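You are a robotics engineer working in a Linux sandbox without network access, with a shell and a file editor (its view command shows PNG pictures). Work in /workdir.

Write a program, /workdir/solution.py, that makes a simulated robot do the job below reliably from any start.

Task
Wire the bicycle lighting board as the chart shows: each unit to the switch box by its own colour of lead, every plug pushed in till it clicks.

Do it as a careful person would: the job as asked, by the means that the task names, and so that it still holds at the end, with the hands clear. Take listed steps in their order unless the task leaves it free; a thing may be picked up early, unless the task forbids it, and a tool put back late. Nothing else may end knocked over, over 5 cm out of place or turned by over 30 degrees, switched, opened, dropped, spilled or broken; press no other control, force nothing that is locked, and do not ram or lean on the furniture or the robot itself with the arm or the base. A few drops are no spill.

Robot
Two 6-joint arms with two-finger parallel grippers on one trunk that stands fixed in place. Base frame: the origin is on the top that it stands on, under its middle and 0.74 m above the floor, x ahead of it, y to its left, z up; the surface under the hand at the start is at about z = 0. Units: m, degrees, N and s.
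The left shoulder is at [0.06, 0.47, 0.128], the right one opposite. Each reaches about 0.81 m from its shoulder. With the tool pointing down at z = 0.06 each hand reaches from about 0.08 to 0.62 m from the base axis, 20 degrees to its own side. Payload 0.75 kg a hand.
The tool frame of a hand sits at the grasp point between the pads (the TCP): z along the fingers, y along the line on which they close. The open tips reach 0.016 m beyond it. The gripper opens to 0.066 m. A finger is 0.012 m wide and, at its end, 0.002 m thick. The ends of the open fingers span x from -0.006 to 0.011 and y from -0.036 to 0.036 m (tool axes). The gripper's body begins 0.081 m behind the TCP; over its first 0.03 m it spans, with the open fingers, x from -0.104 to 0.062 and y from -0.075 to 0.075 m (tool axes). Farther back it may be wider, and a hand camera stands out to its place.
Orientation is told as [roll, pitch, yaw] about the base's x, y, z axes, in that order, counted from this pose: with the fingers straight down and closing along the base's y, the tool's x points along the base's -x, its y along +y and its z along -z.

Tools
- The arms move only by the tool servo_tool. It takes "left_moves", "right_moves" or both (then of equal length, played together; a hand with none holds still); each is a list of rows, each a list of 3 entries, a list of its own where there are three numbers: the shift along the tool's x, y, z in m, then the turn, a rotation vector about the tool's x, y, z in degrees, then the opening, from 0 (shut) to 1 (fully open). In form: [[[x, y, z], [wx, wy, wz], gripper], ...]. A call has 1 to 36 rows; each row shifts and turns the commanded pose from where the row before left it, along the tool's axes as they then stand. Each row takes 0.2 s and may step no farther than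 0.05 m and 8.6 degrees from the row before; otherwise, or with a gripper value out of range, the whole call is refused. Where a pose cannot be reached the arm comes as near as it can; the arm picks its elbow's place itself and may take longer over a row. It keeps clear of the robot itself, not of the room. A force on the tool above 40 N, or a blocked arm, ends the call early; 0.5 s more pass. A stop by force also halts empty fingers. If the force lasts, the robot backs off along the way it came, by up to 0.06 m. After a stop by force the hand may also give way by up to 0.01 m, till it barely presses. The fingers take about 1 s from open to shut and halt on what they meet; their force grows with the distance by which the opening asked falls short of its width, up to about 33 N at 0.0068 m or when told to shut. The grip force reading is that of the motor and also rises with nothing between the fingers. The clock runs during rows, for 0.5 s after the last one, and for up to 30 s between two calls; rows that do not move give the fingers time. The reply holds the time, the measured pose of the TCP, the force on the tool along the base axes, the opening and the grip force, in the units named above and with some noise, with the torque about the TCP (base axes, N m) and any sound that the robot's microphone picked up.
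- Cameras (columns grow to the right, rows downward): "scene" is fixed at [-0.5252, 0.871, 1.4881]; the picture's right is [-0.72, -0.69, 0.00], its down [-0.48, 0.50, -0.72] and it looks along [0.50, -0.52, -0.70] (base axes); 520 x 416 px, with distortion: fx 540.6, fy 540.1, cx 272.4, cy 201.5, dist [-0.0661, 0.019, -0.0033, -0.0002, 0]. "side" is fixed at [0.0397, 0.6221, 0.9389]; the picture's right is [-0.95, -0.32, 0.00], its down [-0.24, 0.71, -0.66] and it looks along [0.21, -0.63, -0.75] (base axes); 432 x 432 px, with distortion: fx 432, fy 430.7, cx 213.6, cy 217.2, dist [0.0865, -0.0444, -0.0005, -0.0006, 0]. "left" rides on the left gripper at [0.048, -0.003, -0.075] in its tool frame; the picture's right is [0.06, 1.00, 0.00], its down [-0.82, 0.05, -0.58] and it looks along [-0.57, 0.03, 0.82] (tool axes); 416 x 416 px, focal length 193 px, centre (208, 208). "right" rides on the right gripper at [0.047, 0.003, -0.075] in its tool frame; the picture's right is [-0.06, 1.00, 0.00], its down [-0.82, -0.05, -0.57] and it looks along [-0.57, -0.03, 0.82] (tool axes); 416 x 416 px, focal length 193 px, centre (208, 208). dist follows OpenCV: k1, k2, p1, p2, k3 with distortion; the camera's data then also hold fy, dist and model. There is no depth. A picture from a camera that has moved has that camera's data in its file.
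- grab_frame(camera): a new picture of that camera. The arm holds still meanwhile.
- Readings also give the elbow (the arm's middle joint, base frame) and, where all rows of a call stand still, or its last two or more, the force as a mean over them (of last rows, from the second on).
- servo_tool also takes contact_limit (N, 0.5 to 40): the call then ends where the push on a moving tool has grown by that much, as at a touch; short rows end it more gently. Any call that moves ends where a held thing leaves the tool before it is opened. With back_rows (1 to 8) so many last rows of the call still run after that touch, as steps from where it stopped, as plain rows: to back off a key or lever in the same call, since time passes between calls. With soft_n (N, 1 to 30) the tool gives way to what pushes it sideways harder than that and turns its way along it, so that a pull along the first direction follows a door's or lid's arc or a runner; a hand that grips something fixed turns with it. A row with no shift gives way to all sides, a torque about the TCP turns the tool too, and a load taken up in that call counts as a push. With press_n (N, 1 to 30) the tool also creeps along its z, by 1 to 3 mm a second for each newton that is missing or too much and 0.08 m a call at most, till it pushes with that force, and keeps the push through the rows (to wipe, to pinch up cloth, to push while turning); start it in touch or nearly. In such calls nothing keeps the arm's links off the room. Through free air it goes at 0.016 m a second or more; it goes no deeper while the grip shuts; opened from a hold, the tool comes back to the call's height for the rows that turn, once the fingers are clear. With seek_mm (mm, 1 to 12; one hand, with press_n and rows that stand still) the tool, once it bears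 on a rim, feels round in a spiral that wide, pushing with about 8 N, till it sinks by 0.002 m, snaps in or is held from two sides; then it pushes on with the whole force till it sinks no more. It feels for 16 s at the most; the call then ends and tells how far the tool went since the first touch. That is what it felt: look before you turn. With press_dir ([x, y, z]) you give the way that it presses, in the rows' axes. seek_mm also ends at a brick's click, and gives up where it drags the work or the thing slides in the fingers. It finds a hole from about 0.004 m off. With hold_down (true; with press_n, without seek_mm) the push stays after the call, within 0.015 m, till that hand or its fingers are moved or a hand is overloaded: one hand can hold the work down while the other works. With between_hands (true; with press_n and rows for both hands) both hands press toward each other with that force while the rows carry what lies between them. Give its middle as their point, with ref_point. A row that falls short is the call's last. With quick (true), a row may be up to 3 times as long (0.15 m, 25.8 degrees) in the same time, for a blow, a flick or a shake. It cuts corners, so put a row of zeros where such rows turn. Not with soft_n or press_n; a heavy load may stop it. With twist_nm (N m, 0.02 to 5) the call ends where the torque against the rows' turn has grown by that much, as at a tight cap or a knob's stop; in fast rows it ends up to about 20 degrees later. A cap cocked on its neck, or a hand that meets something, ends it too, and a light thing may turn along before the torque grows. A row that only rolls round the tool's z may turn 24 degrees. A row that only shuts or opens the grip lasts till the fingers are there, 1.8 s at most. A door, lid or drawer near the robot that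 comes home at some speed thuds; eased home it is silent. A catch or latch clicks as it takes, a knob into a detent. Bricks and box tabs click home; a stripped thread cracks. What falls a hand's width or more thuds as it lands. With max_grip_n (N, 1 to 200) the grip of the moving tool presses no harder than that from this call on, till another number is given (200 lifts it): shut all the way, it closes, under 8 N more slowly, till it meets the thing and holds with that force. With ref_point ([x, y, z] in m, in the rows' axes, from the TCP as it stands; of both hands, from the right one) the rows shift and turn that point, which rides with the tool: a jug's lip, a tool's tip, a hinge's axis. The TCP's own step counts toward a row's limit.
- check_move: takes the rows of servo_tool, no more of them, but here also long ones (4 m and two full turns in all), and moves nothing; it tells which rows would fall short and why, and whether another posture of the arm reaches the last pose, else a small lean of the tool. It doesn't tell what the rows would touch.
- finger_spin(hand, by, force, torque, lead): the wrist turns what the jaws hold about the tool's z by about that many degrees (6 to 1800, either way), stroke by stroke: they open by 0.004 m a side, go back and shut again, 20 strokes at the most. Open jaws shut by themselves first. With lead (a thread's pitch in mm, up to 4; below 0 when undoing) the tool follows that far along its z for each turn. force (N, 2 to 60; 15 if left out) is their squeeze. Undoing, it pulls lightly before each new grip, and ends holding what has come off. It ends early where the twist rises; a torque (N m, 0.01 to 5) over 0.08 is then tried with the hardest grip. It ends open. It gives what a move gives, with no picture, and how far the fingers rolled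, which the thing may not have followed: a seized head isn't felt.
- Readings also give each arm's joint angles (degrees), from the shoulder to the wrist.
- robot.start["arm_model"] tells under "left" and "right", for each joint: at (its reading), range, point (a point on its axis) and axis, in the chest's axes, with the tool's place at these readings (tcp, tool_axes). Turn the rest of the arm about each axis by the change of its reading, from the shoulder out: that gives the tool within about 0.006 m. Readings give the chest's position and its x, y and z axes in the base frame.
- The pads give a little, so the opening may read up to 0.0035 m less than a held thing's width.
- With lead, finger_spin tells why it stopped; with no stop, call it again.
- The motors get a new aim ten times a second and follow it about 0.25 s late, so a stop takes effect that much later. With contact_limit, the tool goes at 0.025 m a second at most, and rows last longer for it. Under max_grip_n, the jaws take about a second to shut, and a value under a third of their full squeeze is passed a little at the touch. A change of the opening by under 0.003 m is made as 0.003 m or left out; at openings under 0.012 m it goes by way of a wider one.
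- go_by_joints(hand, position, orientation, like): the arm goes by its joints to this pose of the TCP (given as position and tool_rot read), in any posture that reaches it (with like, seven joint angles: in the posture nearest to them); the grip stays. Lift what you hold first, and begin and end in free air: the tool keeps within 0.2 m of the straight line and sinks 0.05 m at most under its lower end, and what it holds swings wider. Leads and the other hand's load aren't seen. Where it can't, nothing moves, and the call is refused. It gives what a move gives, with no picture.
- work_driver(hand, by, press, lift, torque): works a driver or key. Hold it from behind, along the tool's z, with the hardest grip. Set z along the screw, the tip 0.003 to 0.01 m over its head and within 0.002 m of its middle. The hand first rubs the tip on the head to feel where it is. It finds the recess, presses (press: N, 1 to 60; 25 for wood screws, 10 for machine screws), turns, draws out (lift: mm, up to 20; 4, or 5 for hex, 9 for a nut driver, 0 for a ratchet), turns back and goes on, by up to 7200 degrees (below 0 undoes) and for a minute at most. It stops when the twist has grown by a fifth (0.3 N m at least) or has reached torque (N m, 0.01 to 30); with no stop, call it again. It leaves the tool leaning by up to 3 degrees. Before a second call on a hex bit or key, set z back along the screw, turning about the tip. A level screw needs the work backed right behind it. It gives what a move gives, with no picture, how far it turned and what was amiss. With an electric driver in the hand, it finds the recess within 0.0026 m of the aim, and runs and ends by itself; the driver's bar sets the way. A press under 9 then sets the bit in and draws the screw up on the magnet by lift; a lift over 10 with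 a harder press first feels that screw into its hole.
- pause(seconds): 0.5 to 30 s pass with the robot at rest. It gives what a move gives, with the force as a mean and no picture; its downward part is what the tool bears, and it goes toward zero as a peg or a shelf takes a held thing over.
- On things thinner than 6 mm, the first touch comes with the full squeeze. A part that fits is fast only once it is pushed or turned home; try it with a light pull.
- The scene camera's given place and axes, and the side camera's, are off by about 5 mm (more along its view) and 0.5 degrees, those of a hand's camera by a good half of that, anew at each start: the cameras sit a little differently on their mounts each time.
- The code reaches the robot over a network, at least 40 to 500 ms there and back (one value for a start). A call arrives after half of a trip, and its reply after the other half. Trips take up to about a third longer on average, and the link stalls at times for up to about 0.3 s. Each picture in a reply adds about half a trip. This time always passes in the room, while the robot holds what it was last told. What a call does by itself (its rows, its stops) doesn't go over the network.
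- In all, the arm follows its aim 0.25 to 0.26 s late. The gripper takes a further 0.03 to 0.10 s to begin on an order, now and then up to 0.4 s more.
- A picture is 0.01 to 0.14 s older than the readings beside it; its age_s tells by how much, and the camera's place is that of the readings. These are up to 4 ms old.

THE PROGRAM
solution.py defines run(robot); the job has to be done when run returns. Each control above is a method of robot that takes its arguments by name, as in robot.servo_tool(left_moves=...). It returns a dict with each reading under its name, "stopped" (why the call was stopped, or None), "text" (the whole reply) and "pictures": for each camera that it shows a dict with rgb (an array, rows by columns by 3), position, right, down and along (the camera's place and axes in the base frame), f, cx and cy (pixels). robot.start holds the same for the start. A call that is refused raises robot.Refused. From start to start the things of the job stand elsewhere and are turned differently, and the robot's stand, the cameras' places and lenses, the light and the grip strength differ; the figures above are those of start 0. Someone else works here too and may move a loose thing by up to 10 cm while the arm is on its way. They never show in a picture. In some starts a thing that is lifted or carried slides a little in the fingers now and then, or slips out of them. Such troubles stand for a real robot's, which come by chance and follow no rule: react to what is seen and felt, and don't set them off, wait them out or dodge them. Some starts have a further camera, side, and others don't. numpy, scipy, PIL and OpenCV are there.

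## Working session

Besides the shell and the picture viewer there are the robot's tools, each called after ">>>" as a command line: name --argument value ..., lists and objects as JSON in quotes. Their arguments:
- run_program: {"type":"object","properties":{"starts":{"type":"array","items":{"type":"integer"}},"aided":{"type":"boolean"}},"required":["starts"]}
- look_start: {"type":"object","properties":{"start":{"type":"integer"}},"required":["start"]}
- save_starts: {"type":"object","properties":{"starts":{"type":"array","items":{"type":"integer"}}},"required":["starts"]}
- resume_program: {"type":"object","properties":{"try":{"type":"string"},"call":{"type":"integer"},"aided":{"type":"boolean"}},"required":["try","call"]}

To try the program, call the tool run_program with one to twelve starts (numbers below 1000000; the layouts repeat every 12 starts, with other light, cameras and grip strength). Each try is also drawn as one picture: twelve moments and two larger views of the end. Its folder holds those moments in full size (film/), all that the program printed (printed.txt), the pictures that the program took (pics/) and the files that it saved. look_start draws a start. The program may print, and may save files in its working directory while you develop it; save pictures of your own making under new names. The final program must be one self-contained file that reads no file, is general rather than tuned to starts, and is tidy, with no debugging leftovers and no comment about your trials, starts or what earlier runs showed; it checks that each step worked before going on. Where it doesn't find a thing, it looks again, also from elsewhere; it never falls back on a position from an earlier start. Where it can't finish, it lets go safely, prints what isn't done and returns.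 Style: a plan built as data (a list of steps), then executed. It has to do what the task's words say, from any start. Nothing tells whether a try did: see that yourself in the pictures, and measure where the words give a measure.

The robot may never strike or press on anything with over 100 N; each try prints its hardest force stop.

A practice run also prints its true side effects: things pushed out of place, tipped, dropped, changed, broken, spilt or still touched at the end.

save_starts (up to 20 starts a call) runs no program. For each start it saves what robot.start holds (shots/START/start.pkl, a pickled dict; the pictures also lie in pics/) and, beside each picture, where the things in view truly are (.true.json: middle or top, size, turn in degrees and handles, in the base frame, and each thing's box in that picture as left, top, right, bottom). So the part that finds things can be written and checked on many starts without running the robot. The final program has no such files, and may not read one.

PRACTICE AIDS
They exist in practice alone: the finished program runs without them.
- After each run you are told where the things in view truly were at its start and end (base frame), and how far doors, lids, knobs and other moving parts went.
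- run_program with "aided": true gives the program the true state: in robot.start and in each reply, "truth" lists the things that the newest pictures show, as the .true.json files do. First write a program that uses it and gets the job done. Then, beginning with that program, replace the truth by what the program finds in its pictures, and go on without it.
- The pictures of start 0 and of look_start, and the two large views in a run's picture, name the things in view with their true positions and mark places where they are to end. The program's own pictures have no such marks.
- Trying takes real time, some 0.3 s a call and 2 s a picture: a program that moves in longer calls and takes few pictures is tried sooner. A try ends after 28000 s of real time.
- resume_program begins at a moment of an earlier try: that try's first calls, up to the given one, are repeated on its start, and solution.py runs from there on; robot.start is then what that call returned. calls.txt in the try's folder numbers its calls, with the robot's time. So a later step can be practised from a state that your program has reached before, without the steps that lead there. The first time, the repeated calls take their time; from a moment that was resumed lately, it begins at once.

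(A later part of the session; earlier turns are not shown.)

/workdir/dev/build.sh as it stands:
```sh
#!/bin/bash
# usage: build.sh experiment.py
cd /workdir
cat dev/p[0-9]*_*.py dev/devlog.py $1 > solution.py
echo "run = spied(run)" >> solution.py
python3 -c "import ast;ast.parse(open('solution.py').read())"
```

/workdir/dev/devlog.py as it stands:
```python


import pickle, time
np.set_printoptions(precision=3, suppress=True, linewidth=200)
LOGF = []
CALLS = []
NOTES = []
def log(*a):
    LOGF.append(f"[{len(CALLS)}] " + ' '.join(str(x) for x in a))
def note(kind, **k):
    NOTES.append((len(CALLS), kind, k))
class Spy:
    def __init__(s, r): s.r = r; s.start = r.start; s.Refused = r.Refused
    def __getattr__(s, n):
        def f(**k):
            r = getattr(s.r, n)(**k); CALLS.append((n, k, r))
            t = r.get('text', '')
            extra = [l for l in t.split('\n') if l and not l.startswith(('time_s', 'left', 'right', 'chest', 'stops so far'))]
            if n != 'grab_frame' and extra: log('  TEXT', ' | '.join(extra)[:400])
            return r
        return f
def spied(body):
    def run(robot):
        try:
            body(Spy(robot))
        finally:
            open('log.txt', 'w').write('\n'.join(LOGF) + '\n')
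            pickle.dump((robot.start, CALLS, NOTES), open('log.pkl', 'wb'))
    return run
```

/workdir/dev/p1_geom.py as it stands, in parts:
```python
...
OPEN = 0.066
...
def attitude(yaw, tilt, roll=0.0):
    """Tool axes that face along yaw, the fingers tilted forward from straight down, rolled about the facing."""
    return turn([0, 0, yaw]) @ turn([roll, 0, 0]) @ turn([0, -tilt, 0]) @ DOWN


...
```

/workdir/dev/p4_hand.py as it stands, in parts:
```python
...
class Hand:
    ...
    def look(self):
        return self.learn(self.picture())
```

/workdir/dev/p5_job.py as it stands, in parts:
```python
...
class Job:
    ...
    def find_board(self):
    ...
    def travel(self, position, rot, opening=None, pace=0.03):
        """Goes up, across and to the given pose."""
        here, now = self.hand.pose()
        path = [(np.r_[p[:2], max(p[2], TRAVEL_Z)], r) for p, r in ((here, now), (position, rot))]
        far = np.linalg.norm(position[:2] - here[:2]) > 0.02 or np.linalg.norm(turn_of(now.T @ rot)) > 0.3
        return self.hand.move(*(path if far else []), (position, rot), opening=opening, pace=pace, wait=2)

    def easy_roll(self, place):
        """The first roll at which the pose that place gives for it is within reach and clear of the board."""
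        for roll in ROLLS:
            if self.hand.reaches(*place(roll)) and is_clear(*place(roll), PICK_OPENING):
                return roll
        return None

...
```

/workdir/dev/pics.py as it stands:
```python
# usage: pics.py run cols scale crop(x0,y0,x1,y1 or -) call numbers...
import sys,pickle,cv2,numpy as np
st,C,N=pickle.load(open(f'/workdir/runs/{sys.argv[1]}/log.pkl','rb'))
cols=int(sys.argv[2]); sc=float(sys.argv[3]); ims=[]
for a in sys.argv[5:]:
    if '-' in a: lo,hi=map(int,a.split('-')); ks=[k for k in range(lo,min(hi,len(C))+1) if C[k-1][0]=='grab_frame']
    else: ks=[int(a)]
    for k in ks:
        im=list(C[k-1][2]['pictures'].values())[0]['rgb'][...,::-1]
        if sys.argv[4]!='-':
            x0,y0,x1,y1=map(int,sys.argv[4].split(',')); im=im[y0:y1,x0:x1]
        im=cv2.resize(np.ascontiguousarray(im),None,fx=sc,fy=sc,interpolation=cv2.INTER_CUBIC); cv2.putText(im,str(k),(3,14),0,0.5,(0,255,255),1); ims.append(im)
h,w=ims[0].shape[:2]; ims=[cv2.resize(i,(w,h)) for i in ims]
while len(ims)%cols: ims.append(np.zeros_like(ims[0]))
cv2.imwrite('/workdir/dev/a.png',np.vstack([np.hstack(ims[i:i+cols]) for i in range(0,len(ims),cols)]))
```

```bash
cd /workdir; cut -c1-330 runs/011_start6/log.txt | grep -v '] look' | head -120; ls runs/011_start6 runs/011_start6/film
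```

```text
[2] face 0.8042512536048889 [ 0.426 -0.172  0.004] -0.03490658503988659
[19] survey -0.08 -0.24 {'black': [], 'red': [array([ -40., -303.]), array([ -38., -239.])], 'yellow': [array([ -96., -108.]), array([-116., -169.])], 'blue': [], 'white': [array([-81., -62.])]}
[21] survey -0.08 -0.04 {'black': [array([-99., 111.]), array([-97.,  47.])], 'red': [array([ -40., -303.]), array([ -38., -239.])], 'yellow': [array([-116., -169.]), array([ -96., -108.])], 'blue': [], 'white': [array([-82., -64.]), array([-77.,   0.])]}
[23] hover black [-0.097  0.047  0.006  0.015  0.   ] [array([-0.099,  0.111,  0.006, -0.001,  0.   ]), array([-0.097,  0.048,  0.006,  0.023,  0.   ])]
[27] down [-0.089  0.414  2.104]
[29] grip 0.0108 27.9 [-3.134 -1.6   16.156] 20.174228159720617
[31] in hand [1.8 0.5] -5.3 0.39 0.0108
[33] in hand [1.8 0.7] -5.2 0.18 0.0108
[37] approach DYN [-2.   0.5  0. ] 0.0
[47]   TEXT heard: snap
[47] PUSH DYN True 1:[-0.7  0.2 -0.4][-4 -5 -1] 3:[-0.4  0.4 -0.4][-6 -5 -1] 5:[-0.2  0.4 -0.3][-9 -7 -3] 7:[ 1.   0.5 -0.3][-9 -4 -3] 9:[1.9 0.6 0.1][-13  -8  -4] 11:[3.4 0.6 0.2][-14  -7  -3] 13:[4.1 0.8 0.1][-16  -6  -1] 15:[4.3 0.8 0.1][-15  -2   0] 17:[4.5 0.8 0.1][-16  -2  -1] 19:[8.6 0.6 0.6][-14   2  -3]
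[53] survey -0.08 -0.24 {'black': [], 'red': [array([ -38., -239.]), array([ -40., -303.])], 'yellow': [array([ -96., -108.]), array([-116., -169.])], 'blue': [], 'white': [array([-77.,   0.]), array([-82., -62.])]}
[55] survey -0.08 -0.04 {'black': [array([-85., 127.])], 'red': [array([ -42., -303.]), array([ -39., -239.])], 'yellow': [array([-116., -169.]), array([ -96., -108.])], 'blue': [], 'white': [array([-82., -64.]), array([-78.,   0.])]}
[57] hover black [-0.085  0.127  0.006  0.157  0.   ] [array([-0.086,  0.128,  0.006,  0.164,  0.   ])]
[61] down [0.011 0.519 2.486]
[63] grip 0.0108 28.0 [-2.498 -0.824 16.244] 20.363124446219572
[65] in hand [3.1 0.9] -4.7 0.38 0.0108
[67] in hand [3.2 0.7] -4.2 0.3 0.0108
[71] approach DYNAMO [-3.3 -1.1 -1.5] 10.0
[82]   TEXT stopped in row 3 (right hand): the arm was blocked; the commanded pose is now the measured one
[82] PUSH DYNAMO False 1:[-2.4  0.5 -0.4][ -7 -12  -2] 3:[-1.4  0.7 -0.5][ -9 -13  -3] 5:[-0.8  0.7 -0.4][-11 -12  -4] 7:[ 0.4  0.9 -0.6][-5  3 -2] 9:[ 1.2  1.2 -0.5][-2 11 -5] 11:[1.3 1.2 0.1][-9  1 -7] 13:[1.6 1.2 0.6][-9  4 -7] 15:[2.6 1.1 1.6][-12   2  -7] 17:[2.7 1.  2.1][-15   1  -5] 19:[2.7 1.4 2.3][-21  -9  -4] 21:[ 3.2 
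[88] hover white [-0.078  0.     0.006 -0.072  0.   ] [array([-0.082, -0.065,  0.006, -0.075,  0.   ]), array([-0.078, -0.   ,  0.006, -0.065,  0.   ])]
[92] down [-1.501 -0.797  2.364]
[94] grip 0.0104 28.1 [-4.264 -2.284 16.279] 20.214190173698757
[96] in hand [-0.3  0.9] 3.9 0.46 0.0104
[98] in hand [0.1 0.9] 0.6 0.37 0.0104
[102] approach HORN [-2.4  0.1  0.6] 0.0
[110]   TEXT heard: snap
[110] PUSH HORN True 1:[ 0.3 -0.5  0.5][-4 -4  0] 3:[2.7 0.3 0.4][-9 -6  1] 5:[3.4 0.1 0.2][-11  -5   3] 7:[4.8 0.6 0.1][-13  -6   2] 9:[5.1 0.6 0.1][-14  -4   4] 11:[ 5.8  0.4 -0.2][-16  -4   5] 13:[ 6.2  0.5 -0.3][-18  -5   2] 15:[10.   0.5 -0.2][-14  -2  -1]
[116] survey -0.08 -0.24 {'black': [], 'red': [array([ -38., -239.]), array([ -40., -303.])], 'yellow': [array([ -96., -108.]), array([-116., -169.])], 'blue': [], 'white': [array([-55., -80.])]}
[118] hover white [-0.055 -0.08   0.006  0.189  0.   ] [array([-0.056, -0.082,  0.006,  0.191,  0.   ])]
[122] down [0.819 0.2   3.627]
[124] grip 0.0108 28.2 [-1.728 -2.872 18.973] 20.566696184576458
[126] in hand [1.7 0.7] 1.2 0.25 0.0108
[128] in hand [2.  0.9] 1.3 0.3 0.0108
[132] approach HORN UNIT [-2.7 -0.5  0.3] 0.0
[140]   TEXT heard: snap
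[140] PUSH HORN UNIT True 1:[-0.7 -0.4  0.5][-5 -1  0] 3:[ 1.5 -0.2  0.7][-6  0  1] 5:[ 2.7  0.  -0. ][-9  0 -2] 7:[ 3.3  0.3 -0. ][-11   0  -2] 9:[ 4.4  0.2 -0.1][-11   0  -1] 11:[ 6.   0.1 -0.2][-18  -1   1] 13:[ 6.4  0.2 -0.2][-20   0   1] 15:[10.  -0.  -0.3][-15  -1  -5]
[146] hover red [-0.038 -0.239  0.006 -0.032  0.   ] [array([-0.04 , -0.303,  0.006, -0.039,  0.   ]), array([-0.038, -0.239,  0.006, -0.036,  0.   ])]
[150] down [-0.271 -0.562  2.187]
[152] grip 0.0104 26.4 [-0.688 -2.178 17.122] 35.720924525402154
[154] in hand [0.8 0.9] -0.5 0.31 0.0104
[155]   TEXT heard: pop
[156] in hand [2.  0.7] 5.8 0.23 0.0104
[160] approach BATTERY [-2.1  0.6  1.9] 0.0
[170]   TEXT heard: snap
[170] PUSH BATTERY True 1:[-1.5  0.9  3.9][-4 -7 -2] 3:[-1.4  1.1 -0.5][-5 -3  2] 5:[-1.3  1.2 -0.9][-6 -2  1] 7:[-1.   0.8 -1.5][-6 -2 -1] 9:[ 0.6  0.1 -2.2][-4  7 -2] 11:[ 1.2  0.6 -1.3][-10  -4  -6] 13:[ 2.4  0.8 -0.5][-10   0  -5] 15:[3.5 0.8 0.6][-14  -4  -4] 17:[4.  1.1 1.8][-17  -7  -2] 19:[7.9 1.  1.9][-18  -5   0]
[176] survey -0.08 -0.24 {'black': [], 'red': [array([-125., -143.])], 'yellow': [], 'blue': [], 'white': []}
[178] hover red [-0.125 -0.143  0.006 -1.578  0.   ] [array([-0.126, -0.147,  0.006, -1.573,  0.   ])]
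[182] down [0.156 0.87  2.218]
[184] grip 0.0104 28.0 [-4.316  5.017 16.4  ] 20.082064867393036
[186] in hand [2.7 0.7] -5.9 0.39 0.0104
[188] in hand [3.6 0.8] -1.1 0.37 0.0104
[192] approach BATT [-2.7  2.2 -0.9] 0.0
[203] PUSH BATT False 1:[0.2 0.1 0.3][ 0  2 -1] 3:[0.8 0.  0.3][-6 -5 -4] 5:[2.4 0.2 0.4][-9 -7 -3] 7:[3.4 0.3 0.3][-10  -4   1] 9:[3.9 0.8 0.2][-16  -9   1] 11:[4.  0.9 0.2][-14  -3   2] 13:[4.2 0.9 0.2][-14  -2   3] 15:[4.5 0.8 0. ][-16  -3   3] 17:[4.8 0.9 0.1][-18  -2   2] 19:[4.9 1.  0. ][-21  -5   0] 21:[5.  1.1 0. ][-23  
[209] survey -0.08 -0.24 {'black': [], 'red': [], 'yellow': [array([-105., -122.])], 'blue': [], 'white': []}
[211] survey -0.08 -0.04 {'black': [], 'red': [], 'yellow': [array([-105., -123.])], 'blue': [], 'white': [array([-110.,   67.])]}
[213] survey -0.08 0.16 {'black': [], 'red': [], 'yellow': [array([-105., -123.])], 'blue': [array([-96., 248.]), array([-120.,  188.])], 'white': [array([-111.,   59.])]}
[215] survey -0.2 0.16 {'black': [], 'red': [], 'yellow': [array([-105., -123.])], 'blue': [array([-96., 248.]), array([-120.,  188.])], 'white': [array([-111.,   59.])]}
[217] survey -0.2 -0.04 {'black': [], 'red': [], 'yellow': [array([-105., -123.])], 'blue': [array([-96., 248.]), array([-120.,  188.])], 'white': [array([-111.,   59.])]}
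[219] survey -0.2 -0.2 {'black': [], 'red': [], 'yellow': [array([-105., -123.])], 'blue': [array([-96., 248.]), array([-120.,  188.])], 'white': [array([-111.,   59.])]}
[221] hover yellow [-0.105 -0.123  0.006 -0.082  0.   ] []
[221] TROUBLE yellow HEAD plug gone
[224] survey -0.08 -0.24 {'black': [], 'red': [], 'yellow': [array([-105., -122.])], 'blue': [], 'white': []}
[226] survey -0.08 -0.04 {'black': [], 'red': [], 'yellow': [array([-105., -123.])], 'blue': [], 'white': [array([-110.,   67.])]}
[228] survey -0.08 0.16 {'black': [], 'red': [], 'yellow': [array([-105., -123.])], 'blue': [array([-96., 248.]), array([-120.,  189.])], 'white': [array([-111.,   59.])]}
[230] survey -0.2 0.16 {'black': [], 'red': [], 'yellow': [array([-105., -123.])], 'blue': [array([-96., 248.]), array([-120.,  189.])], 'white': [array([-111.,   59.])]}
[232] survey -0.2 -0.04 {'black': [], 'red': [], 'yellow': [array([-105., -123.])], 'blue': [array([-96., 248.]), array([-120.,  189.])], 'white': [array([-111.,   59.])]}
[234] survey -0.2 -0.2 {'black': [], 'red': [], 'yellow': [array([-105., -123.])], 'blue': [array([-96., 248.]), array([-120.,  189.])], 'white': [array([-111.,   59.])]}
[236] hover yellow [-0.105 -0.123  0.006 -0.071  0.   ] []
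[236] TROUBLE yellow HEADLAMP plug gone
[239] survey -0.08 -0.24 {'black': [], 'red': [], 'yellow': [array([-105., -122.])], 'blue': [], 'white': []}
[241] survey -0.08 -0.04 {'black': [], 'red': [], 'yellow': [array([-105., -123.])], 'blue': [], 'white': [array([-110.,   67.])]}
[243] survey -0.08 0.16 {'black': [], 'red': [], 'yellow': [array([-105., -123.])], 'blue': [array([-96., 248.]), array([-120.,  189.])], 'white': [array([-111.,   59.])]}
[245] hover blue [-0.12   0.189  0.006 -0.401  0.   ] [array([-0.095,  0.248,  0.006, -0.4  ,  0.   ]), array([-0.119,  0.188,  0.006, -0.382,  0.   ])]
[249] down [ 2.92  -0.178  4.306]
[251] grip 0.0122 27.7 [ 1.111 -0.566 19.069] 20.657335276972116
[253] in hand [-2.3  0.6] -6.4 0.31 0.0104
[254]   TEXT stopped in row 20 (right hand): the held thing left the tool; the commanded pose is now the measured one
[255] in hand [-13.1   0.8] 0.3 0.01 0.0
[259] approach TAIL LAMP [-2.3  0.3  0.5] 0.0
[269]   TEXT stopped in row 2 (right hand): the force on the tool passed its limit at 40 N (the readings are from after the stop); the commanded pose is now the measured one
runs/011_start6:
calls.txt
film
film.png
log.pkl
log.txt
pics
printed.txt
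solution.py

runs/011_start6/film:
00_0s.png
01_23s.png
02_47s.png
03_62s.png
04_88s.png
05_110s.png
06_140s.png
07_176s.png
08_221s.png
09_260s.png
10_325s.png
11_385s.png
```

View /workdir/runs/011_start6/film.png

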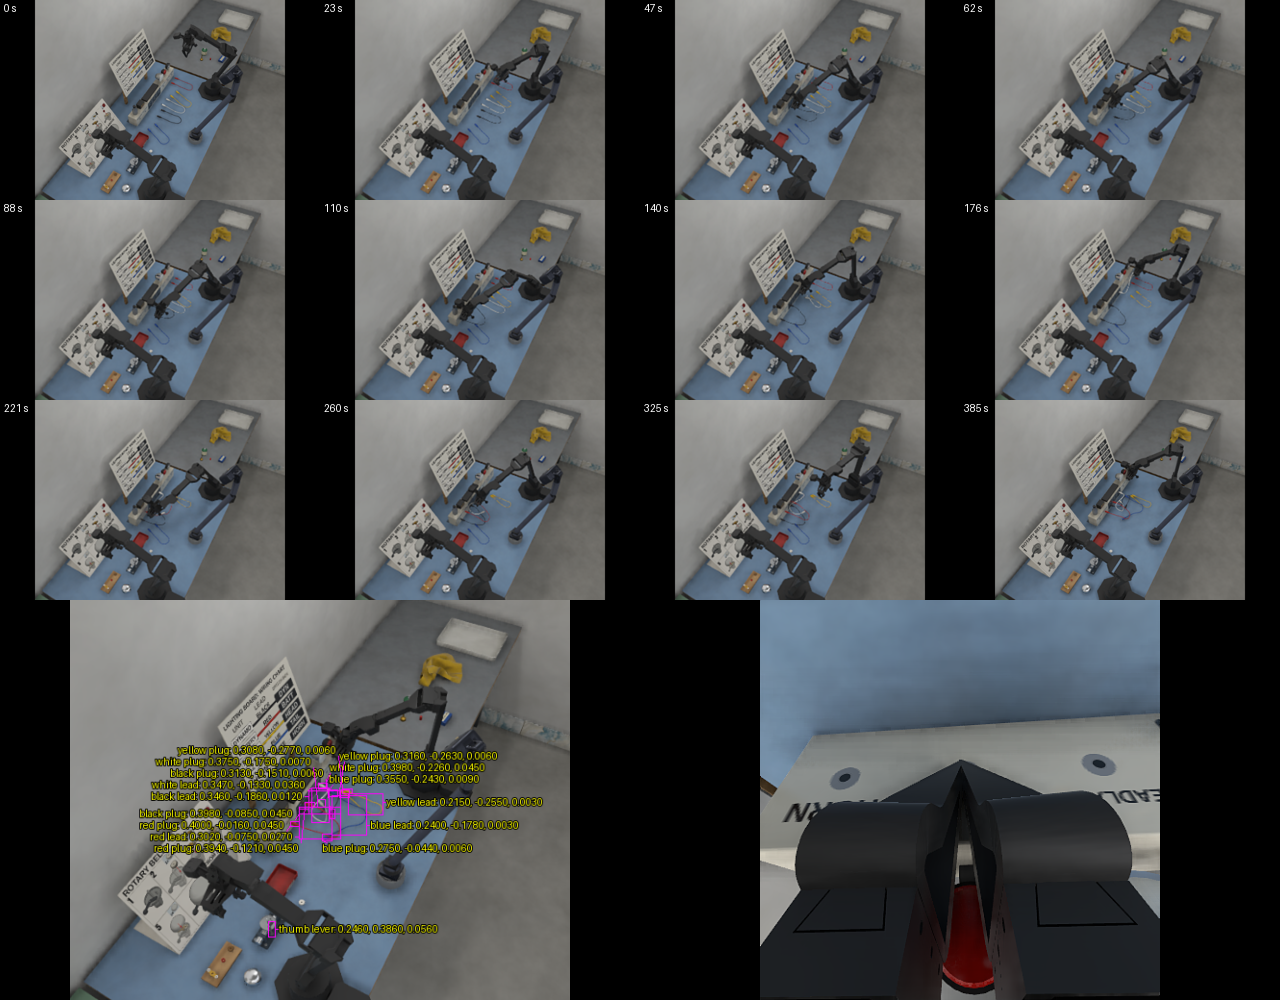

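```bash
cd /workdir; grep -v '] look' runs/011_start4/log.txt | sed -n '/\[9[0-9]\]/,/\[14[0-9]\]/p' | cut -c1-260; python3 dev/pics.py 011_start4 4 0.9 0,0,416,260 100-145
```

```text
[91] grip 0.0106 32.8 [-3.112 -0.126 14.873] 20.314570522442786
[93] in hand [-0.1 -1.6] -0.8 0.5 0.0106
[95] in hand [-1.  -1.5] 2.2 0.38 0.0106
[99] approach HORN [-2.1 -0.3 -0.3] 0.0
[106]   TEXT heard: snap
[106] PUSH HORN True 1:[-0.  -1.   0.1][-5 -5 -1] 3:[1.9 0.1 0.1][-8 -6  1] 5:[ 2.9 -0.1  0.3][-12  -7   2] 7:[ 4.1  0.1 -0.2][-13  -6   3] 9:[4.8 0.1 0. ][-15  -6   3] 11:[ 5.4  0.  -0. ][-18  -6   3] 13:[ 8.6 -0.1 -0.6][-18  -6   0]
[112] survey -0.08 -0.24 {'black': [], 'red': [array([ -54., -204.]), array([ -58., -268.])], 'yellow': [array([-142., -100.]), array([-133., -163.])], 'blue': [array([-79., 177.])], 'white': [array([-54., -61.])]}
[114] hover white [-0.054 -0.061  0.006  0.442  0.   ] [array([-0.054, -0.062,  0.006,  0.431,  0.   ])]
[118] down [-0.86  -0.974  0.904]
[120] grip 0.0106 32.5 [-4.222  0.265 15.06 ] 20.123521066646035
[122] in hand [ 5.7 -1.4] 1.6 0.38 0.0106
[123]   TEXT heard: pop
[124] in hand [ 3.1 -1. ] 13.8 0.34 0.0106
[128] approach HORN UNIT [-4.6  0.2 -1.4] 0.0
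[134]   TEXT heard: snap
[134] PUSH HORN UNIT True 1:[-4.1  0.3 -1.1][-8  0 -3] 3:[-3.6  0.3 -0.6][-11   0  -3] 5:[-2.1  0.2  0.5][-12  -1  -4] 7:[-1.4  0.2  0.6][-18  -1   0] 9:[-0.7  0.  -0.4][-20   0   0] 11:[2.5 0.1 1.2][-20   0   0]
[140] hover red [-0.054 -0.204  0.006 -0.06   0.   ] [array([-0.058, -0.268,  0.006, -0.049,  0.   ]), array([-0.054, -0.204,  0.006, -0.061,  0.   ])]
```

View /workdir/dev/a.png

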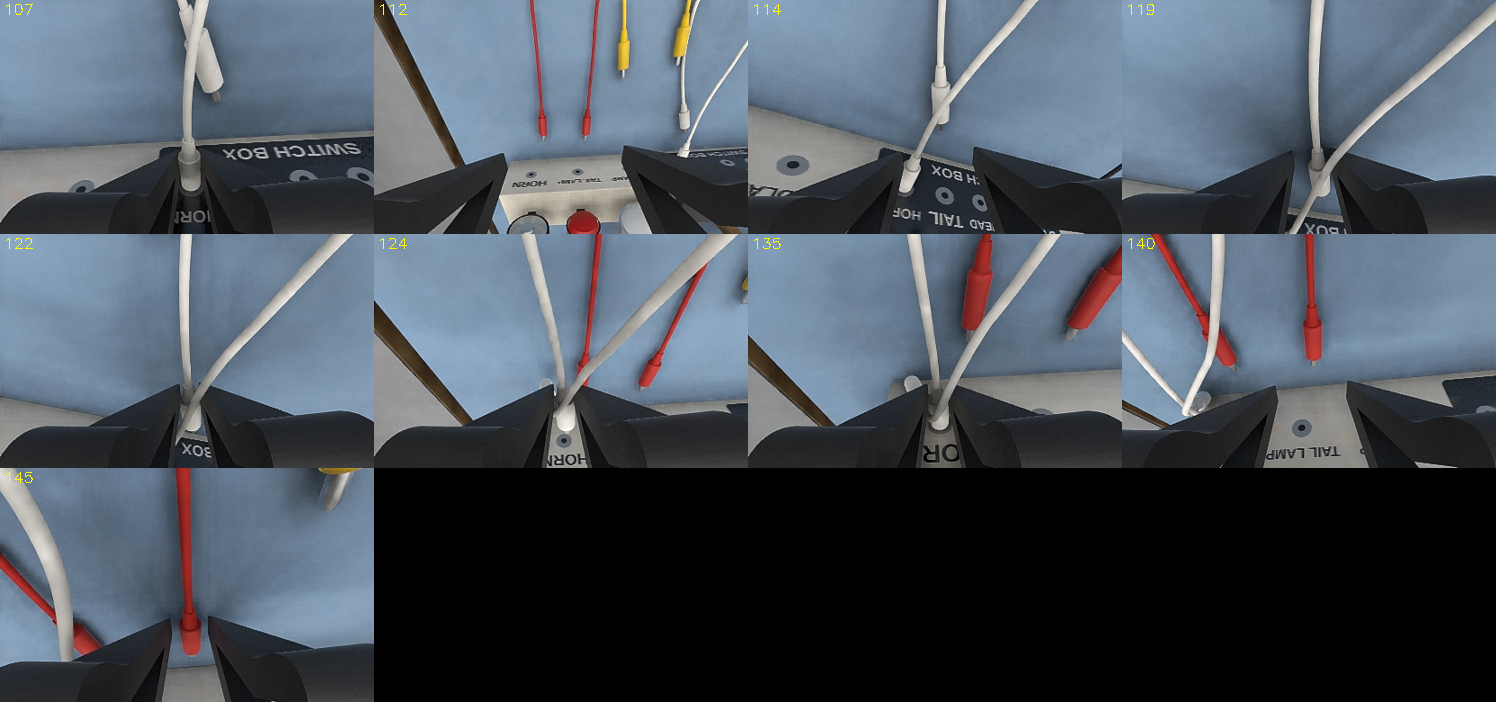

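```bash
cd /workdir; cat > dev/e5.py <<'EOF'

def run(robot):
    job = Job(robot)
    job.find_board()
    hand = job.hand
    for x, y in [(-0.08, -0.24), (-0.08, -0.04), (-0.08, 0.16), (-0.22, 0.16), (-0.22, -0.04), (-0.2, -0.17)]:
        def place(roll):
            rot = attitude(0, np.radians(5), roll)
            return np.array([x, y, 0]) - 0.19 * rot[:, 2], rot
        roll = job.easy_roll(place)
        if roll is None:
            log('no', x, y); continue
        job.travel(*place(roll), opening=OPEN)
        note('survey', cam=hand.look().__dict__)
    log(hand.calibration.values[12:])
EOF
dev/build.sh dev/e5.py
```

```text
(no output)
```

>>> run_program --starts '[0,1,2,3,4,5,6,7,8,9,10,11]' --aided true

```text
start 0: the program ran to its end; ended at 38 s after 29 calls; force stops 0; side effects: none; picture: runs/012_start0/film.png
truly, at the start (base frame, m): blue lead middle [0.184, 0.035, 0.004]; blue plug middle [0.279, 0.079, 0.006], turned 98.0 degrees; blue plug middle [0.286, 0.015, 0.006], turned 98.0 degrees; black lead middle [0.263, 0.034, 0.003]; black plug middle [0.367, 0.021, 0.006], turned 65.0 degrees; black plug middle [0.34, -0.037, 0.006], turned 65.0 degrees; white lead middle [0.237, -0.114, 0.003]; white plug middle [0.338, -0.141, 0.006], turned 57.0 degrees; white plug middle [0.303, -0.195, 0.006], turned 57.0 degrees; yellow lead middle [0.202, -0.274, 0.003]; yellow plug middle [0.305, -0.255, 0.006], turned 83.0 degrees; yellow plug middle [0.297, -0.318, 0.006], turned 83.0 degrees; red lead middle [0.26, -0.453, 0.003]; red plug middle [0.359, -0.419, 0.006], turned 91.0 degrees; red plug middle [0.36, -0.483, 0.006], turned 91.0 degrees; thumb lever middle [0.246, 0.386, 0.056], turned to -0.0 degrees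 (shut 0.0, open 24.0)
truly, at the end (base frame, m): blue lead middle [0.184, 0.035, 0.004]; blue plug middle [0.279, 0.079, 0.006], turned 98.0 degrees; blue plug middle [0.286, 0.015, 0.006], turned 98.0 degrees; black lead middle [0.263, 0.034, 0.003]; black plug middle [0.367, 0.021, 0.006], turned 65.0 degrees; black plug middle [0.34, -0.037, 0.006], turned 65.0 degrees; white lead middle [0.237, -0.114, 0.003]; white plug middle [0.338, -0.141, 0.006], turned 57.0 degrees; white plug middle [0.303, -0.195, 0.006], turned 57.0 degrees; yellow lead middle [0.202, -0.274, 0.003]; yellow plug middle [0.305, -0.255, 0.006], turned 83.0 degrees; yellow plug middle [0.297, -0.318, 0.006], turned 83.0 degrees; red lead middle [0.26, -0.453, 0.003]; red plug middle [0.359, -0.419, 0.006], turned 91.0 degrees; red plug middle [0.36, -0.483, 0.006], turned 91.0 degrees; thumb lever middle [0.246, 0.386, 0.056], turned to -0.0 degrees (shut 0.0, open 24.0)
truly, parts that move: thumb lever turns from 0 (shut) to 24 (open) degrees: -0 at the start, -0 to -0 on the way, -0 at the end

start 1: the program ran to its end; ended at 40 s after 29 calls; force stops 0; side effects: none; picture: runs/012_start1/film.png
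truly, at the start (base frame, m): blue lead middle [0.189, -0.001, 0.003]; blue plug middle [0.282, 0.046, 0.006], turned 99.0 degrees; blue plug middle [0.291, -0.018, 0.006], turned 99.0 degrees; black lead middle [0.186, -0.102, 0.003]; black plug middle [0.282, -0.061, 0.006], turned 99.0 degrees; black plug middle [0.287, -0.124, 0.006], turned 94.0 degrees; white lead middle [0.18, -0.195, 0.003]; white plug middle [0.273, -0.164, 0.006], turned 90.0 degrees; white plug middle [0.285, -0.226, 0.006], turned 87.0 degrees; yellow lead middle [0.233, -0.316, 0.003]; yellow plug middle [0.322, -0.261, 0.006], turned 104.0 degrees; yellow plug middle [0.337, -0.323, 0.006], turned 104.0 degrees; red lead middle [0.271, -0.404, 0.003]; red plug middle [0.374, -0.386, 0.006], turned 82.0 degrees; red plug middle [0.365, -0.449, 0.006], turned 82.0 degrees; thumb lever middle [0.246, 0.386, 0.056], turned to -0.0 degrees (shut 0.0, open 24.0)
truly, at the end (base frame, m): blue lead middle [0.189, -0.001, 0.003]; blue plug middle [0.282, 0.046, 0.006], turned 99.0 degrees; blue plug middle [0.291, -0.018, 0.006], turned 99.0 degrees; black lead middle [0.186, -0.102, 0.003]; black plug middle [0.282, -0.061, 0.006], turned 99.0 degrees; black plug middle [0.287, -0.124, 0.006], turned 94.0 degrees; white lead middle [0.18, -0.195, 0.003]; white plug middle [0.273, -0.164, 0.006], turned 90.0 degrees; white plug middle [0.285, -0.226, 0.006], turned 87.0 degrees; yellow lead middle [0.233, -0.316, 0.003]; yellow plug middle [0.322, -0.261, 0.006], turned 104.0 degrees; yellow plug middle [0.337, -0.323, 0.006], turned 104.0 degrees; red lead middle [0.271, -0.404, 0.003]; red plug middle [0.374, -0.386, 0.006], turned 82.0 degrees; red plug middle [0.365, -0.449, 0.006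], turned 82.0 degrees; thumb lever middle [0.246, 0.386, 0.056], turned to -0.0 degrees (shut 0.0, open 24.0)
truly, parts that move: thumb lever turns from 0 (shut) to 24 (open) degrees: -0 at the start, -0 to -0 on the way, -0 at the end

start 2: the program ran to its end; ended at 44 s after 29 calls; force stops 0; side effects: none; picture: runs/012_start2/film.png
truly, at the start (base frame, m): blue lead middle [0.218, 0.015, 0.003]; blue plug middle [0.311, 0.061, 0.006], turned 98.0 degrees; blue plug middle [0.32, -0.002, 0.006], turned 98.0 degrees; black lead middle [0.195, -0.099, 0.003]; black plug middle [0.287, -0.048, 0.006], turned 101.0 degrees; black plug middle [0.299, -0.111, 0.006], turned 101.0 degrees; white lead middle [0.237, -0.214, 0.003]; white plug middle [0.332, -0.17, 0.006], turned 97.0 degrees; white plug middle [0.34, -0.233, 0.006], turned 97.0 degrees; yellow lead middle [0.179, -0.318, 0.003]; yellow plug middle [0.265, -0.259, 0.006], turned 107.0 degrees; yellow plug middle [0.284, -0.321, 0.006], turned 106.0 degrees; red lead middle [0.257, -0.331, 0.004]; red plug middle [0.35, -0.283, 0.006], turned 100.0 degrees; red plug middle [0.361, -0.347, 0.006], turned 100.0 degrees; thumb lever middle [0.246, 0.386, 0.056], turned to -0.0 degrees (shut 0.0, open 24.0)
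truly, at the end (base frame, m): blue lead middle [0.218, 0.015, 0.003]; blue plug middle [0.311, 0.061, 0.006], turned 98.0 degrees; blue plug middle [0.32, -0.002, 0.006], turned 98.0 degrees; black lead middle [0.195, -0.099, 0.003]; black plug middle [0.287, -0.048, 0.006], turned 101.0 degrees; black plug middle [0.299, -0.111, 0.006], turned 101.0 degrees; white lead middle [0.237, -0.214, 0.003]; white plug middle [0.332, -0.17, 0.006], turned 97.0 degrees; white plug middle [0.34, -0.233, 0.006], turned 97.0 degrees; yellow lead middle [0.179, -0.318, 0.003]; yellow plug middle [0.265, -0.259, 0.006], turned 107.0 degrees; yellow plug middle [0.284, -0.321, 0.006], turned 106.0 degrees; red lead middle [0.257, -0.331, 0.004]; red plug middle [0.35, -0.283, 0.006], turned 100.0 degrees; red plug middle [0.361, -0.347, 0.006], turned 100.0 degrees; thumb lever middle [0.246, 0.386, 0.056], turned to -0.0 degrees (shut 0.0, open 24.0)
truly, parts that move: thumb lever turns from 0 (shut) to 24 (open) degrees: -0 at the start, -0 to -0 on the way, -0 at the end

start 3: the program ran to its end; ended at 40 s after 29 calls; force stops 0; side effects: none; picture: runs/012_start3/film.png
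truly, at the start (base frame, m): blue lead middle [0.167, 0.05, 0.003]; blue plug middle [0.27, 0.037, 0.006], turned 65.0 degrees; blue plug middle [0.243, -0.021, 0.006], turned 65.0 degrees; black lead middle [0.268, -0.105, 0.003]; black plug middle [0.362, -0.061, 0.006], turned 97.0 degrees; black plug middle [0.37, -0.124, 0.006], turned 97.0 degrees; white lead middle [0.231, -0.206, 0.003]; white plug middle [0.324, -0.159, 0.006], turned 99.0 degrees; white plug middle [0.334, -0.222, 0.006], turned 99.0 degrees; yellow lead middle [0.193, -0.29, 0.003]; yellow plug middle [0.292, -0.257, 0.006], turned 91.0 degrees; yellow plug middle [0.292, -0.321, 0.006], turned 91.0 degrees; red lead middle [0.265, -0.331, 0.004]; red plug middle [0.364, -0.296, 0.006], turned 93.0 degrees; red plug middle [0.364, -0.36, 0.006], turned 94.0 degrees; bell leaflet middle [0.572, 0.37, 0.133], turned -90.0 degrees
truly, at the end (base frame, m): blue lead middle [0.167, 0.05, 0.003]; blue plug middle [0.27, 0.037, 0.006], turned 65.0 degrees; blue plug middle [0.243, -0.021, 0.006], turned 65.0 degrees; black lead middle [0.268, -0.105, 0.003]; black plug middle [0.362, -0.061, 0.006], turned 97.0 degrees; black plug middle [0.37, -0.124, 0.006], turned 97.0 degrees; white lead middle [0.231, -0.206, 0.003]; white plug middle [0.324, -0.159, 0.006], turned 99.0 degrees; white plug middle [0.334, -0.222, 0.006], turned 99.0 degrees; yellow lead middle [0.193, -0.29, 0.003]; yellow plug middle [0.292, -0.257, 0.006], turned 91.0 degrees; yellow plug middle [0.292, -0.321, 0.006], turned 91.0 degrees; red lead middle [0.265, -0.331, 0.004]; red plug middle [0.364, -0.296, 0.006], turned 93.0 degrees; red plug middle [0.364, -0.36, 0.006], turned 94.0 degrees; bell leaflet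 middle [0.572, 0.37, 0.133], turned -90.0 degrees

start 4: the program ran to its end; ended at 37 s after 29 calls; force stops 0; side effects: none; picture: runs/012_start4/film.png
truly, at the start (base frame, m): blue lead middle [0.23, 0.017, 0.003]; blue plug middle [0.312, 0.083, 0.006], turned 111.0 degrees; blue plug middle [0.334, 0.023, 0.006], turned 111.0 degrees; black lead middle [0.182, -0.098, 0.003]; black plug middle [0.276, -0.052, 0.006], turned 98.0 degrees; black plug middle [0.285, -0.116, 0.006], turned 97.0 degrees; white lead middle [0.263, -0.162, 0.003]; white plug middle [0.367, -0.147, 0.006], turned 80.0 degrees; white plug middle [0.356, -0.21, 0.006], turned 80.0 degrees; yellow lead middle [0.177, -0.3, 0.003]; yellow plug middle [0.27, -0.255, 0.006], turned 98.0 degrees; yellow plug middle [0.279, -0.318, 0.006], turned 98.0 degrees; red lead middle [0.258, -0.385, 0.003]; red plug middle [0.359, -0.359, 0.006], turned 87.0 degrees; red plug middle [0.355, -0.423, 0.006], turned 87.0 degrees; thumb lever middle [0.246, 0.386, 0.056], turned to -0.0 degrees (shut 0.0, open 24.0)
truly, at the end (base frame, m): blue lead middle [0.23, 0.017, 0.003]; blue plug middle [0.312, 0.083, 0.006], turned 111.0 degrees; blue plug middle [0.334, 0.023, 0.006], turned 111.0 degrees; black lead middle [0.182, -0.098, 0.003]; black plug middle [0.276, -0.052, 0.006], turned 98.0 degrees; black plug middle [0.285, -0.116, 0.006], turned 97.0 degrees; white lead middle [0.263, -0.162, 0.003]; white plug middle [0.367, -0.147, 0.006], turned 80.0 degrees; white plug middle [0.356, -0.21, 0.006], turned 80.0 degrees; yellow lead middle [0.177, -0.3, 0.003]; yellow plug middle [0.27, -0.255, 0.006], turned 98.0 degrees; yellow plug middle [0.279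, -0.318, 0.006], turned 98.0 degrees; red lead middle [0.258, -0.385, 0.003]; red plug middle [0.359, -0.359, 0.006], turned 87.0 degrees; red plug middle [0.355, -0.423, 0.006], turned 87.0 degrees; thumb lever middle [0.246, 0.386, 0.056], turned to -0.0 degrees (shut 0.0, open 24.0)
truly, parts that move: thumb lever turns from 0 (shut) to 24 (open) degrees: -0 at the start, -0 to -0 on the way, -0 at the end

start 5: the program ran to its end; ended at 45 s after 29 calls; force stops 0; side effects: none; picture: runs/012_start5/film.png
truly, at the start (base frame, m): blue lead middle [0.204, 0.059, 0.003]; blue plug middle [0.306, 0.041, 0.006], turned 62.0 degrees; blue plug middle [0.276, -0.016, 0.006], turned 62.0 degrees; black lead middle [0.261, -0.098, 0.003]; black plug middle [0.345, -0.036, 0.006], turned 108.0 degrees; black plug middle [0.365, -0.097, 0.006], turned 109.0 degrees; white lead middle [0.19, -0.172, 0.003]; white plug middle [0.292, -0.149, 0.006], turned 86.0 degrees; white plug middle [0.285, -0.212, 0.006], turned 83.0 degrees; yellow lead middle [0.183, -0.287, 0.003]; yellow plug middle [0.279, -0.247, 0.006], turned 95.0 degrees; yellow plug middle [0.284, -0.31, 0.006], turned 95.0 degrees; red lead middle [0.262, -0.431, 0.003]; red plug middle [0.366, -0.424, 0.006], turned 76.0 degrees; red plug middle [0.351, -0.486, 0.006], turned 76.0 degrees; bell leaflet middle [0.572, 0.37, 0.133], turned -90.0 degrees
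truly, at the end (base frame, m): blue lead middle [0.204, 0.059, 0.003]; blue plug middle [0.306, 0.041, 0.006], turned 62.0 degrees; blue plug middle [0.276, -0.016, 0.006], turned 62.0 degrees; black lead middle [0.261, -0.098, 0.003]; black plug middle [0.345, -0.036, 0.006], turned 108.0 degrees; black plug middle [0.365, -0.097, 0.006], turned 109.0 degrees; white lead middle [0.19, -0.172, 0.003]; white plug middle [0.292, -0.149, 0.006], turned 86.0 degrees; white plug middle [0.285, -0.212, 0.006], turned 83.0 degrees; yellow lead middle [0.183, -0.287, 0.003]; yellow plug middle [0.279, -0.247, 0.006], turned 95.0 degrees; yellow plug middle [0.284, -0.31, 0.006], turned 95.0 degrees; red lead middle [0.262, -0.431, 0.003]; red plug middle [0.366, -0.424, 0.006], turned 76.0 degrees; red plug middle [0.351, -0.486, 0.006], turned 76.0 degrees; bell leaflet middle [0.572, 0.37, 0.133], turned -90.0 degrees

start 6: the program ran to its end; ended at 42 s after 29 calls; force stops 0; side effects: none; picture: runs/012_start6/film.png
truly, at the start (base frame, m): blue lead middle [0.215, 0.1, 0.003]; blue plug middle [0.319, 0.092, 0.006], turned 68.0 degrees; blue plug middle [0.295, 0.033, 0.006], turned 68.0 degrees; black lead middle [0.217, -0.078, 0.003]; black plug middle [0.315, -0.043, 0.006], turned 92.0 degrees; black plug middle [0.317, -0.107, 0.006], turned 92.0 degrees; white lead middle [0.234, -0.181, 0.003]; white plug middle [0.335, -0.155, 0.006], turned 86.0 degrees; white plug middle [0.331, -0.219, 0.006], turned 86.0 degrees; yellow lead middle [0.213, -0.263, 0.003]; yellow plug middle [0.317, -0.263, 0.006], turned 72.0 degrees; yellow plug middle [0.297, -0.324, 0.006], turned 72.0 degrees; red lead middle [0.275, -0.423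, 0.003]; red plug middle [0.375, -0.394, 0.006], turned 88.0 degrees; red plug middle [0.373, -0.458, 0.006], turned 88.0 degrees; thumb lever middle [0.246, 0.386, 0.056], turned to -0.0 degrees (shut 0.0, open 24.0)
truly, at the end (base frame, m): blue lead middle [0.215, 0.1, 0.003]; blue plug middle [0.319, 0.092, 0.006], turned 68.0 degrees; blue plug middle [0.295, 0.033, 0.006], turned 68.0 degrees; black lead middle [0.217, -0.078, 0.003]; black plug middle [0.315, -0.043, 0.006], turned 92.0 degrees; black plug middle [0.317, -0.107, 0.006], turned 92.0 degrees; white lead middle [0.234, -0.181, 0.003]; white plug middle [0.335, -0.155, 0.006], turned 86.0 degrees; white plug middle [0.331, -0.219, 0.006], turned 86.0 degrees; yellow lead middle [0.213, -0.263, 0.003]; yellow plug middle [0.317, -0.263, 0.006], turned 72.0 degrees; yellow plug middle [0.297, -0.324, 0.006], turned 72.0 degrees; red lead middle [0.275, -0.423, 0.003]; red plug middle [0.375, -0.394, 0.006], turned 88.0 degrees; red plug middle [0.373, -0.458, 0.006], turned 88.0 degrees; thumb lever middle [0.246, 0.386, 0.056], turned to -0.0 degrees (shut 0.0, open 24.0)
truly, parts that move: thumb lever turns from 0 (shut) to 24 (open) degrees: -0 at the start, -0 to -0 on the way, -0 at the end

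start 7: the program ran to its end; ended at 38 s after 29 calls; force stops 0; side effects: none; picture: runs/012_start7/film.png
truly, at the start (base frame, m): blue lead middle [0.282, 0.092, 0.003]; blue plug middle [0.384, 0.07, 0.006], turned 60.0 degrees; blue plug middle [0.352, 0.015, 0.006], turned 60.0 degrees; black lead middle [0.241, -0.037, 0.003]; black plug middle [0.342, -0.064, 0.006], turned 57.0 degrees; black plug middle [0.307, -0.118, 0.006], turned 57.0 degrees; white lead middle [0.325, -0.191, 0.003]; white plug middle [0.424, -0.158, 0.006], turned 90.0 degrees; white plug middle [0.424, -0.222, 0.006], turned 90.0 degrees; yellow lead middle [0.215, -0.181, 0.003]; yellow plug middle [0.318, -0.193, 0.006], turned 65.0 degrees; yellow plug middle [0.291, -0.251, 0.006], turned 65.0 degrees; red lead middle [0.278, -0.404, 0.003]; red plug middle [0.383, -0.404, 0.006], turned 72.0 degrees; red plug middle [0.363, -0.465, 0.006], turned 72.0 degrees; thumb lever middle [0.296, 0.386, 0.056], turned to -0.0 degrees (shut 0.0, open 24.0)
truly, at the end (base frame, m): blue lead middle [0.282, 0.092, 0.003]; blue plug middle [0.384, 0.07, 0.006], turned 60.0 degrees; blue plug middle [0.352, 0.015, 0.006], turned 60.0 degrees; black lead middle [0.241, -0.037, 0.003]; black plug middle [0.342, -0.064, 0.006], turned 57.0 degrees; black plug middle [0.307, -0.118, 0.006], turned 57.0 degrees; white lead middle [0.325, -0.191, 0.003]; white plug middle [0.424, -0.158, 0.006], turned 90.0 degrees; white plug middle [0.424, -0.222, 0.006], turned 90.0 degrees; yellow lead middle [0.215, -0.181, 0.003]; yellow plug middle [0.318, -0.193, 0.006], turned 65.0 degrees; yellow plug middle [0.291, -0.251, 0.006], turned 65.0 degrees; red lead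 middle [0.278, -0.404, 0.003]; red plug middle [0.383, -0.404, 0.006], turned 72.0 degrees; thumb lever middle [0.296, 0.386, 0.056], turned to -0.0 degrees (shut 0.0, open 24.0); bell striker middle [0.388, 0.584, 0.019], turned -10.0 degrees
truly, parts that move: thumb lever turns from 0 (shut) to 24 (open) degrees: -0 at the start, -0 to -0 on the way, -0 at the end

start 8: the program ran to its end; ended at 38 s after 29 calls; force stops 0; side effects: none; picture: runs/012_start8/film.png
truly, at the start (base frame, m): blue lead middle [0.133, -0.02, 0.003]; blue plug middle [0.235, -0.001, 0.006], turned 83.0 degrees; blue plug middle [0.228, -0.064, 0.006], turned 83.0 degrees; black lead middle [0.247, -0.075, 0.003]; black plug middle [0.343, -0.035, 0.006], turned 94.0 degrees; black plug middle [0.348, -0.099, 0.006], turned 94.0 degrees; white lead middle [0.265, -0.171, 0.003]; white plug middle [0.367, -0.147, 0.006], turned 85.0 degrees; white plug middle [0.362, -0.211, 0.006], turned 85.0 degrees; yellow lead middle [0.176, -0.316, 0.003]; yellow plug middle [0.259, -0.253, 0.006], turned 110.0 degrees; yellow plug middle [0.281, -0.313, 0.006], turned 110.0 degrees; red lead middle [0.255, -0.452, 0.003]; red plug middle [0.327, -0.376, 0.006], turned 118.0 degrees; red plug middle [0.358, -0.433, 0.006], turned 118.0 degrees; thumb lever middle [0.246, 0.386, 0.056], turned to -0.0 degrees (shut 0.0, open 24.0)
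truly, at the end (base frame, m): blue lead middle [0.133, -0.02, 0.003]; blue plug middle [0.235, -0.001, 0.006], turned 83.0 degrees; blue plug middle [0.228, -0.064, 0.006], turned 83.0 degrees; black lead middle [0.247, -0.075, 0.003]; black plug middle [0.343, -0.035, 0.006], turned 94.0 degrees; black plug middle [0.348, -0.099, 0.006], turned 94.0 degrees; white lead middle [0.265, -0.171, 0.003]; white plug middle [0.367, -0.147, 0.006], turned 85.0 degrees; white plug middle [0.362, -0.211, 0.006], turned 85.0 degrees; yellow lead middle [0.176, -0.316, 0.003]; yellow plug middle [0.259, -0.253, 0.006], turned 110.0 degrees; yellow plug middle [0.281, -0.313, 0.006], turned 110.0 degrees; red lead middle [0.255, -0.452, 0.003]; red plug middle [0.327, -0.376, 0.006], turned 118.0 degrees; red plug middle [0.358, -0.433, 0.006], turned 118.0 degrees; thumb lever middle [0.246, 0.386, 0.056], turned to -0.0 degrees (shut 0.0, open 24.0)
truly, parts that move: thumb lever turns from 0 (shut) to 24 (open) degrees: -0 at the start, -0 to -0 on the way, -0 at the end

start 9: the program ran to its end; ended at 44 s after 29 calls; force stops 0; side effects: none; picture: runs/012_start9/film.png
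truly, at the start (base frame, m): blue lead middle [0.32, 0.067, 0.003]; blue plug middle [0.42, 0.094, 0.006], turned 88.0 degrees; blue plug middle [0.417, 0.03, 0.006], turned 88.0 degrees; black lead middle [0.268, -0.031, 0.003]; black plug middle [0.37, -0.051, 0.006], turned 61.0 degrees; black plug middle [0.339, -0.107, 0.006], turned 61.0 degrees; white lead middle [0.309, -0.17, 0.004]; white plug middle [0.409, -0.139, 0.006], turned 85.0 degrees; white plug middle [0.403, -0.203, 0.006], turned 85.0 degrees; yellow lead middle [0.25, -0.262, 0.004]; yellow plug middle [0.331, -0.195, 0.006], turned 113.0 degrees; yellow plug middle [0.353, -0.255, 0.006], turned 108.0 degrees; red lead middle [0.3, -0.323, 0.003]; red plug middle [0.404, -0.323, 0.006], turned 72.0 degrees; red plug middle [0.385, -0.385, 0.006], turned 72.0 degrees; thumb lever middle [0.296, 0.386, 0.056], turned to -0.0 degrees (shut 0.0, open 24.0)
truly, at the end (base frame, m): blue lead middle [0.32, 0.067, 0.003]; blue plug middle [0.42, 0.094, 0.006], turned 88.0 degrees; blue plug middle [0.417, 0.03, 0.006], turned 88.0 degrees; black lead middle [0.268, -0.031, 0.003]; black plug middle [0.37, -0.051, 0.006], turned 61.0 degrees; black plug middle [0.339, -0.107, 0.006], turned 61.0 degrees; white lead middle [0.309, -0.17, 0.004]; white plug middle [0.409, -0.139, 0.006], turned 85.0 degrees; white plug middle [0.403, -0.203, 0.006], turned 85.0 degrees; yellow lead middle [0.25, -0.262, 0.004]; yellow plug middle [0.331, -0.195, 0.006], turned 113.0 degrees; yellow plug middle [0.353, -0.255, 0.006], turned 108.0 degrees; red lead middle [0.3, -0.323, 0.003]; red plug middle [0.404, -0.323, 0.006], turned 72.0 degrees; red plug middle [0.385, -0.385, 0.006], turned 72.0 degrees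; thumb lever middle [0.296, 0.386, 0.056], turned to -0.0 degrees (shut 0.0, open 24.0)
truly, parts that move: thumb lever turns from 0 (shut) to 24 (open) degrees: -0 at the start, -0 to -0 on the way, -0 at the end

start 10: the program ran to its end; ended at 36 s after 29 calls; force stops 0; side effects: none; picture: runs/012_start10/film.png
truly, at the start (base frame, m): blue lead middle [0.161, -0.03, 0.003]; blue plug middle [0.263, -0.011, 0.006], turned 83.0 degrees; blue plug middle [0.255, -0.074, 0.006], turned 83.0 degrees; black lead middle [0.255, -0.093, 0.003]; black plug middle [0.346, -0.042, 0.006], turned 102.0 degrees; black plug middle [0.358, -0.104, 0.006], turned 100.0 degrees; white lead middle [0.253, -0.158, 0.004]; white plug middle [0.357, -0.168, 0.006], turned 70.0 degrees; white plug middle [0.333, -0.226, 0.006], turned 65.0 degrees; yellow lead middle [0.195, -0.315, 0.003]; yellow plug middle [0.295, -0.284, 0.006], turned 89.0 degrees; yellow plug middle [0.294, -0.348, 0.006], turned 89.0 degrees; red lead middle [0.261, -0.485, 0.003]; red plug middle [0.329, -0.406, 0.006], turned 122.0 degrees; red plug middle [0.362, -0.461, 0.006], turned 122.0 degrees; bell leaflet middle [0.572, 0.37, 0.133], turned -90.0 degrees
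truly, at the end (base frame, m): blue lead middle [0.161, -0.03, 0.003]; blue plug middle [0.263, -0.011, 0.006], turned 83.0 degrees; blue plug middle [0.255, -0.074, 0.006], turned 83.0 degrees; black lead middle [0.255, -0.093, 0.003]; black plug middle [0.346, -0.042, 0.006], turned 102.0 degrees; black plug middle [0.358, -0.104, 0.006], turned 100.0 degrees; white lead middle [0.253, -0.158, 0.004]; white plug middle [0.357, -0.168, 0.006], turned 70.0 degrees; white plug middle [0.333, -0.226, 0.006], turned 65.0 degrees; yellow lead middle [0.195, -0.315, 0.003]; yellow plug middle [0.295, -0.284, 0.006], turned 89.0 degrees; yellow plug middle [0.294, -0.348, 0.006], turned 89.0 degrees; red lead middle [0.261, -0.485, 0.003]; red plug middle [0.329, -0.406, 0.006], turned 122.0 degrees; red plug middle [0.362, -0.461, 0.006], turned 122.0 degrees; bell leaflet middle [0.572, 0.37, 0.133], turned -90.0 degrees

start 11: the program ran to its end; ended at 38 s after 29 calls; force stops 0; side effects: none; picture: runs/012_start11/film.png
truly, at the start (base frame, m): blue lead middle [0.215, 0.018, 0.003]; blue plug middle [0.293, 0.087, 0.006], turned 114.0 degrees; blue plug middle [0.319, 0.028, 0.006], turned 114.0 degrees; black lead middle [0.244, -0.106, 0.003]; black plug middle [0.332, -0.049, 0.006], turned 105.0 degrees; black plug middle [0.348, -0.111, 0.006], turned 105.0 degrees; white lead middle [0.192, -0.183, 0.003]; white plug middle [0.293, -0.158, 0.006], turned 88.0 degrees; white plug middle [0.289, -0.222, 0.006], turned 86.0 degrees; yellow lead middle [0.273, -0.315, 0.003]; yellow plug middle [0.373, -0.284, 0.006], turned 89.0 degrees; yellow plug middle [0.372, -0.348, 0.006], turned 89.0 degrees; red lead middle [0.258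, -0.468, 0.003]; red plug middle [0.351, -0.421, 0.006], turned 98.0 degrees; red plug middle [0.36, -0.485, 0.006], turned 98.0 degrees; thumb lever middle [0.246, 0.386, 0.056], turned to -0.0 degrees (shut 0.0, open 24.0)
truly, at the end (base frame, m): blue lead middle [0.215, 0.018, 0.003]; blue plug middle [0.293, 0.087, 0.006], turned 114.0 degrees; blue plug middle [0.319, 0.028, 0.006], turned 114.0 degrees; black lead middle [0.244, -0.106, 0.003]; black plug middle [0.332, -0.049, 0.006], turned 105.0 degrees; black plug middle [0.348, -0.111, 0.006], turned 105.0 degrees; white lead middle [0.192, -0.183, 0.003]; white plug middle [0.293, -0.158, 0.006], turned 88.0 degrees; white plug middle [0.289, -0.222, 0.006], turned 86.0 degrees; yellow lead middle [0.273, -0.315, 0.003]; yellow plug middle [0.373, -0.284, 0.006], turned 89.0 degrees; yellow plug middle [0.372, -0.348, 0.006], turned 89.0 degrees; red lead middle [0.258, -0.468, 0.003]; red plug middle [0.351, -0.421, 0.006], turned 98.0 degrees; red plug middle [0.36, -0.485, 0.006], turned 98.0 degrees; thumb lever middle [0.246, 0.386, 0.056], turned to -0.0 degrees (shut 0.0, open 24.0)
truly, parts that move: thumb lever turns from 0 (shut) to 24 (open) degrees: -0 at the start, -0 to -0 on the way, -0 at the end
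```

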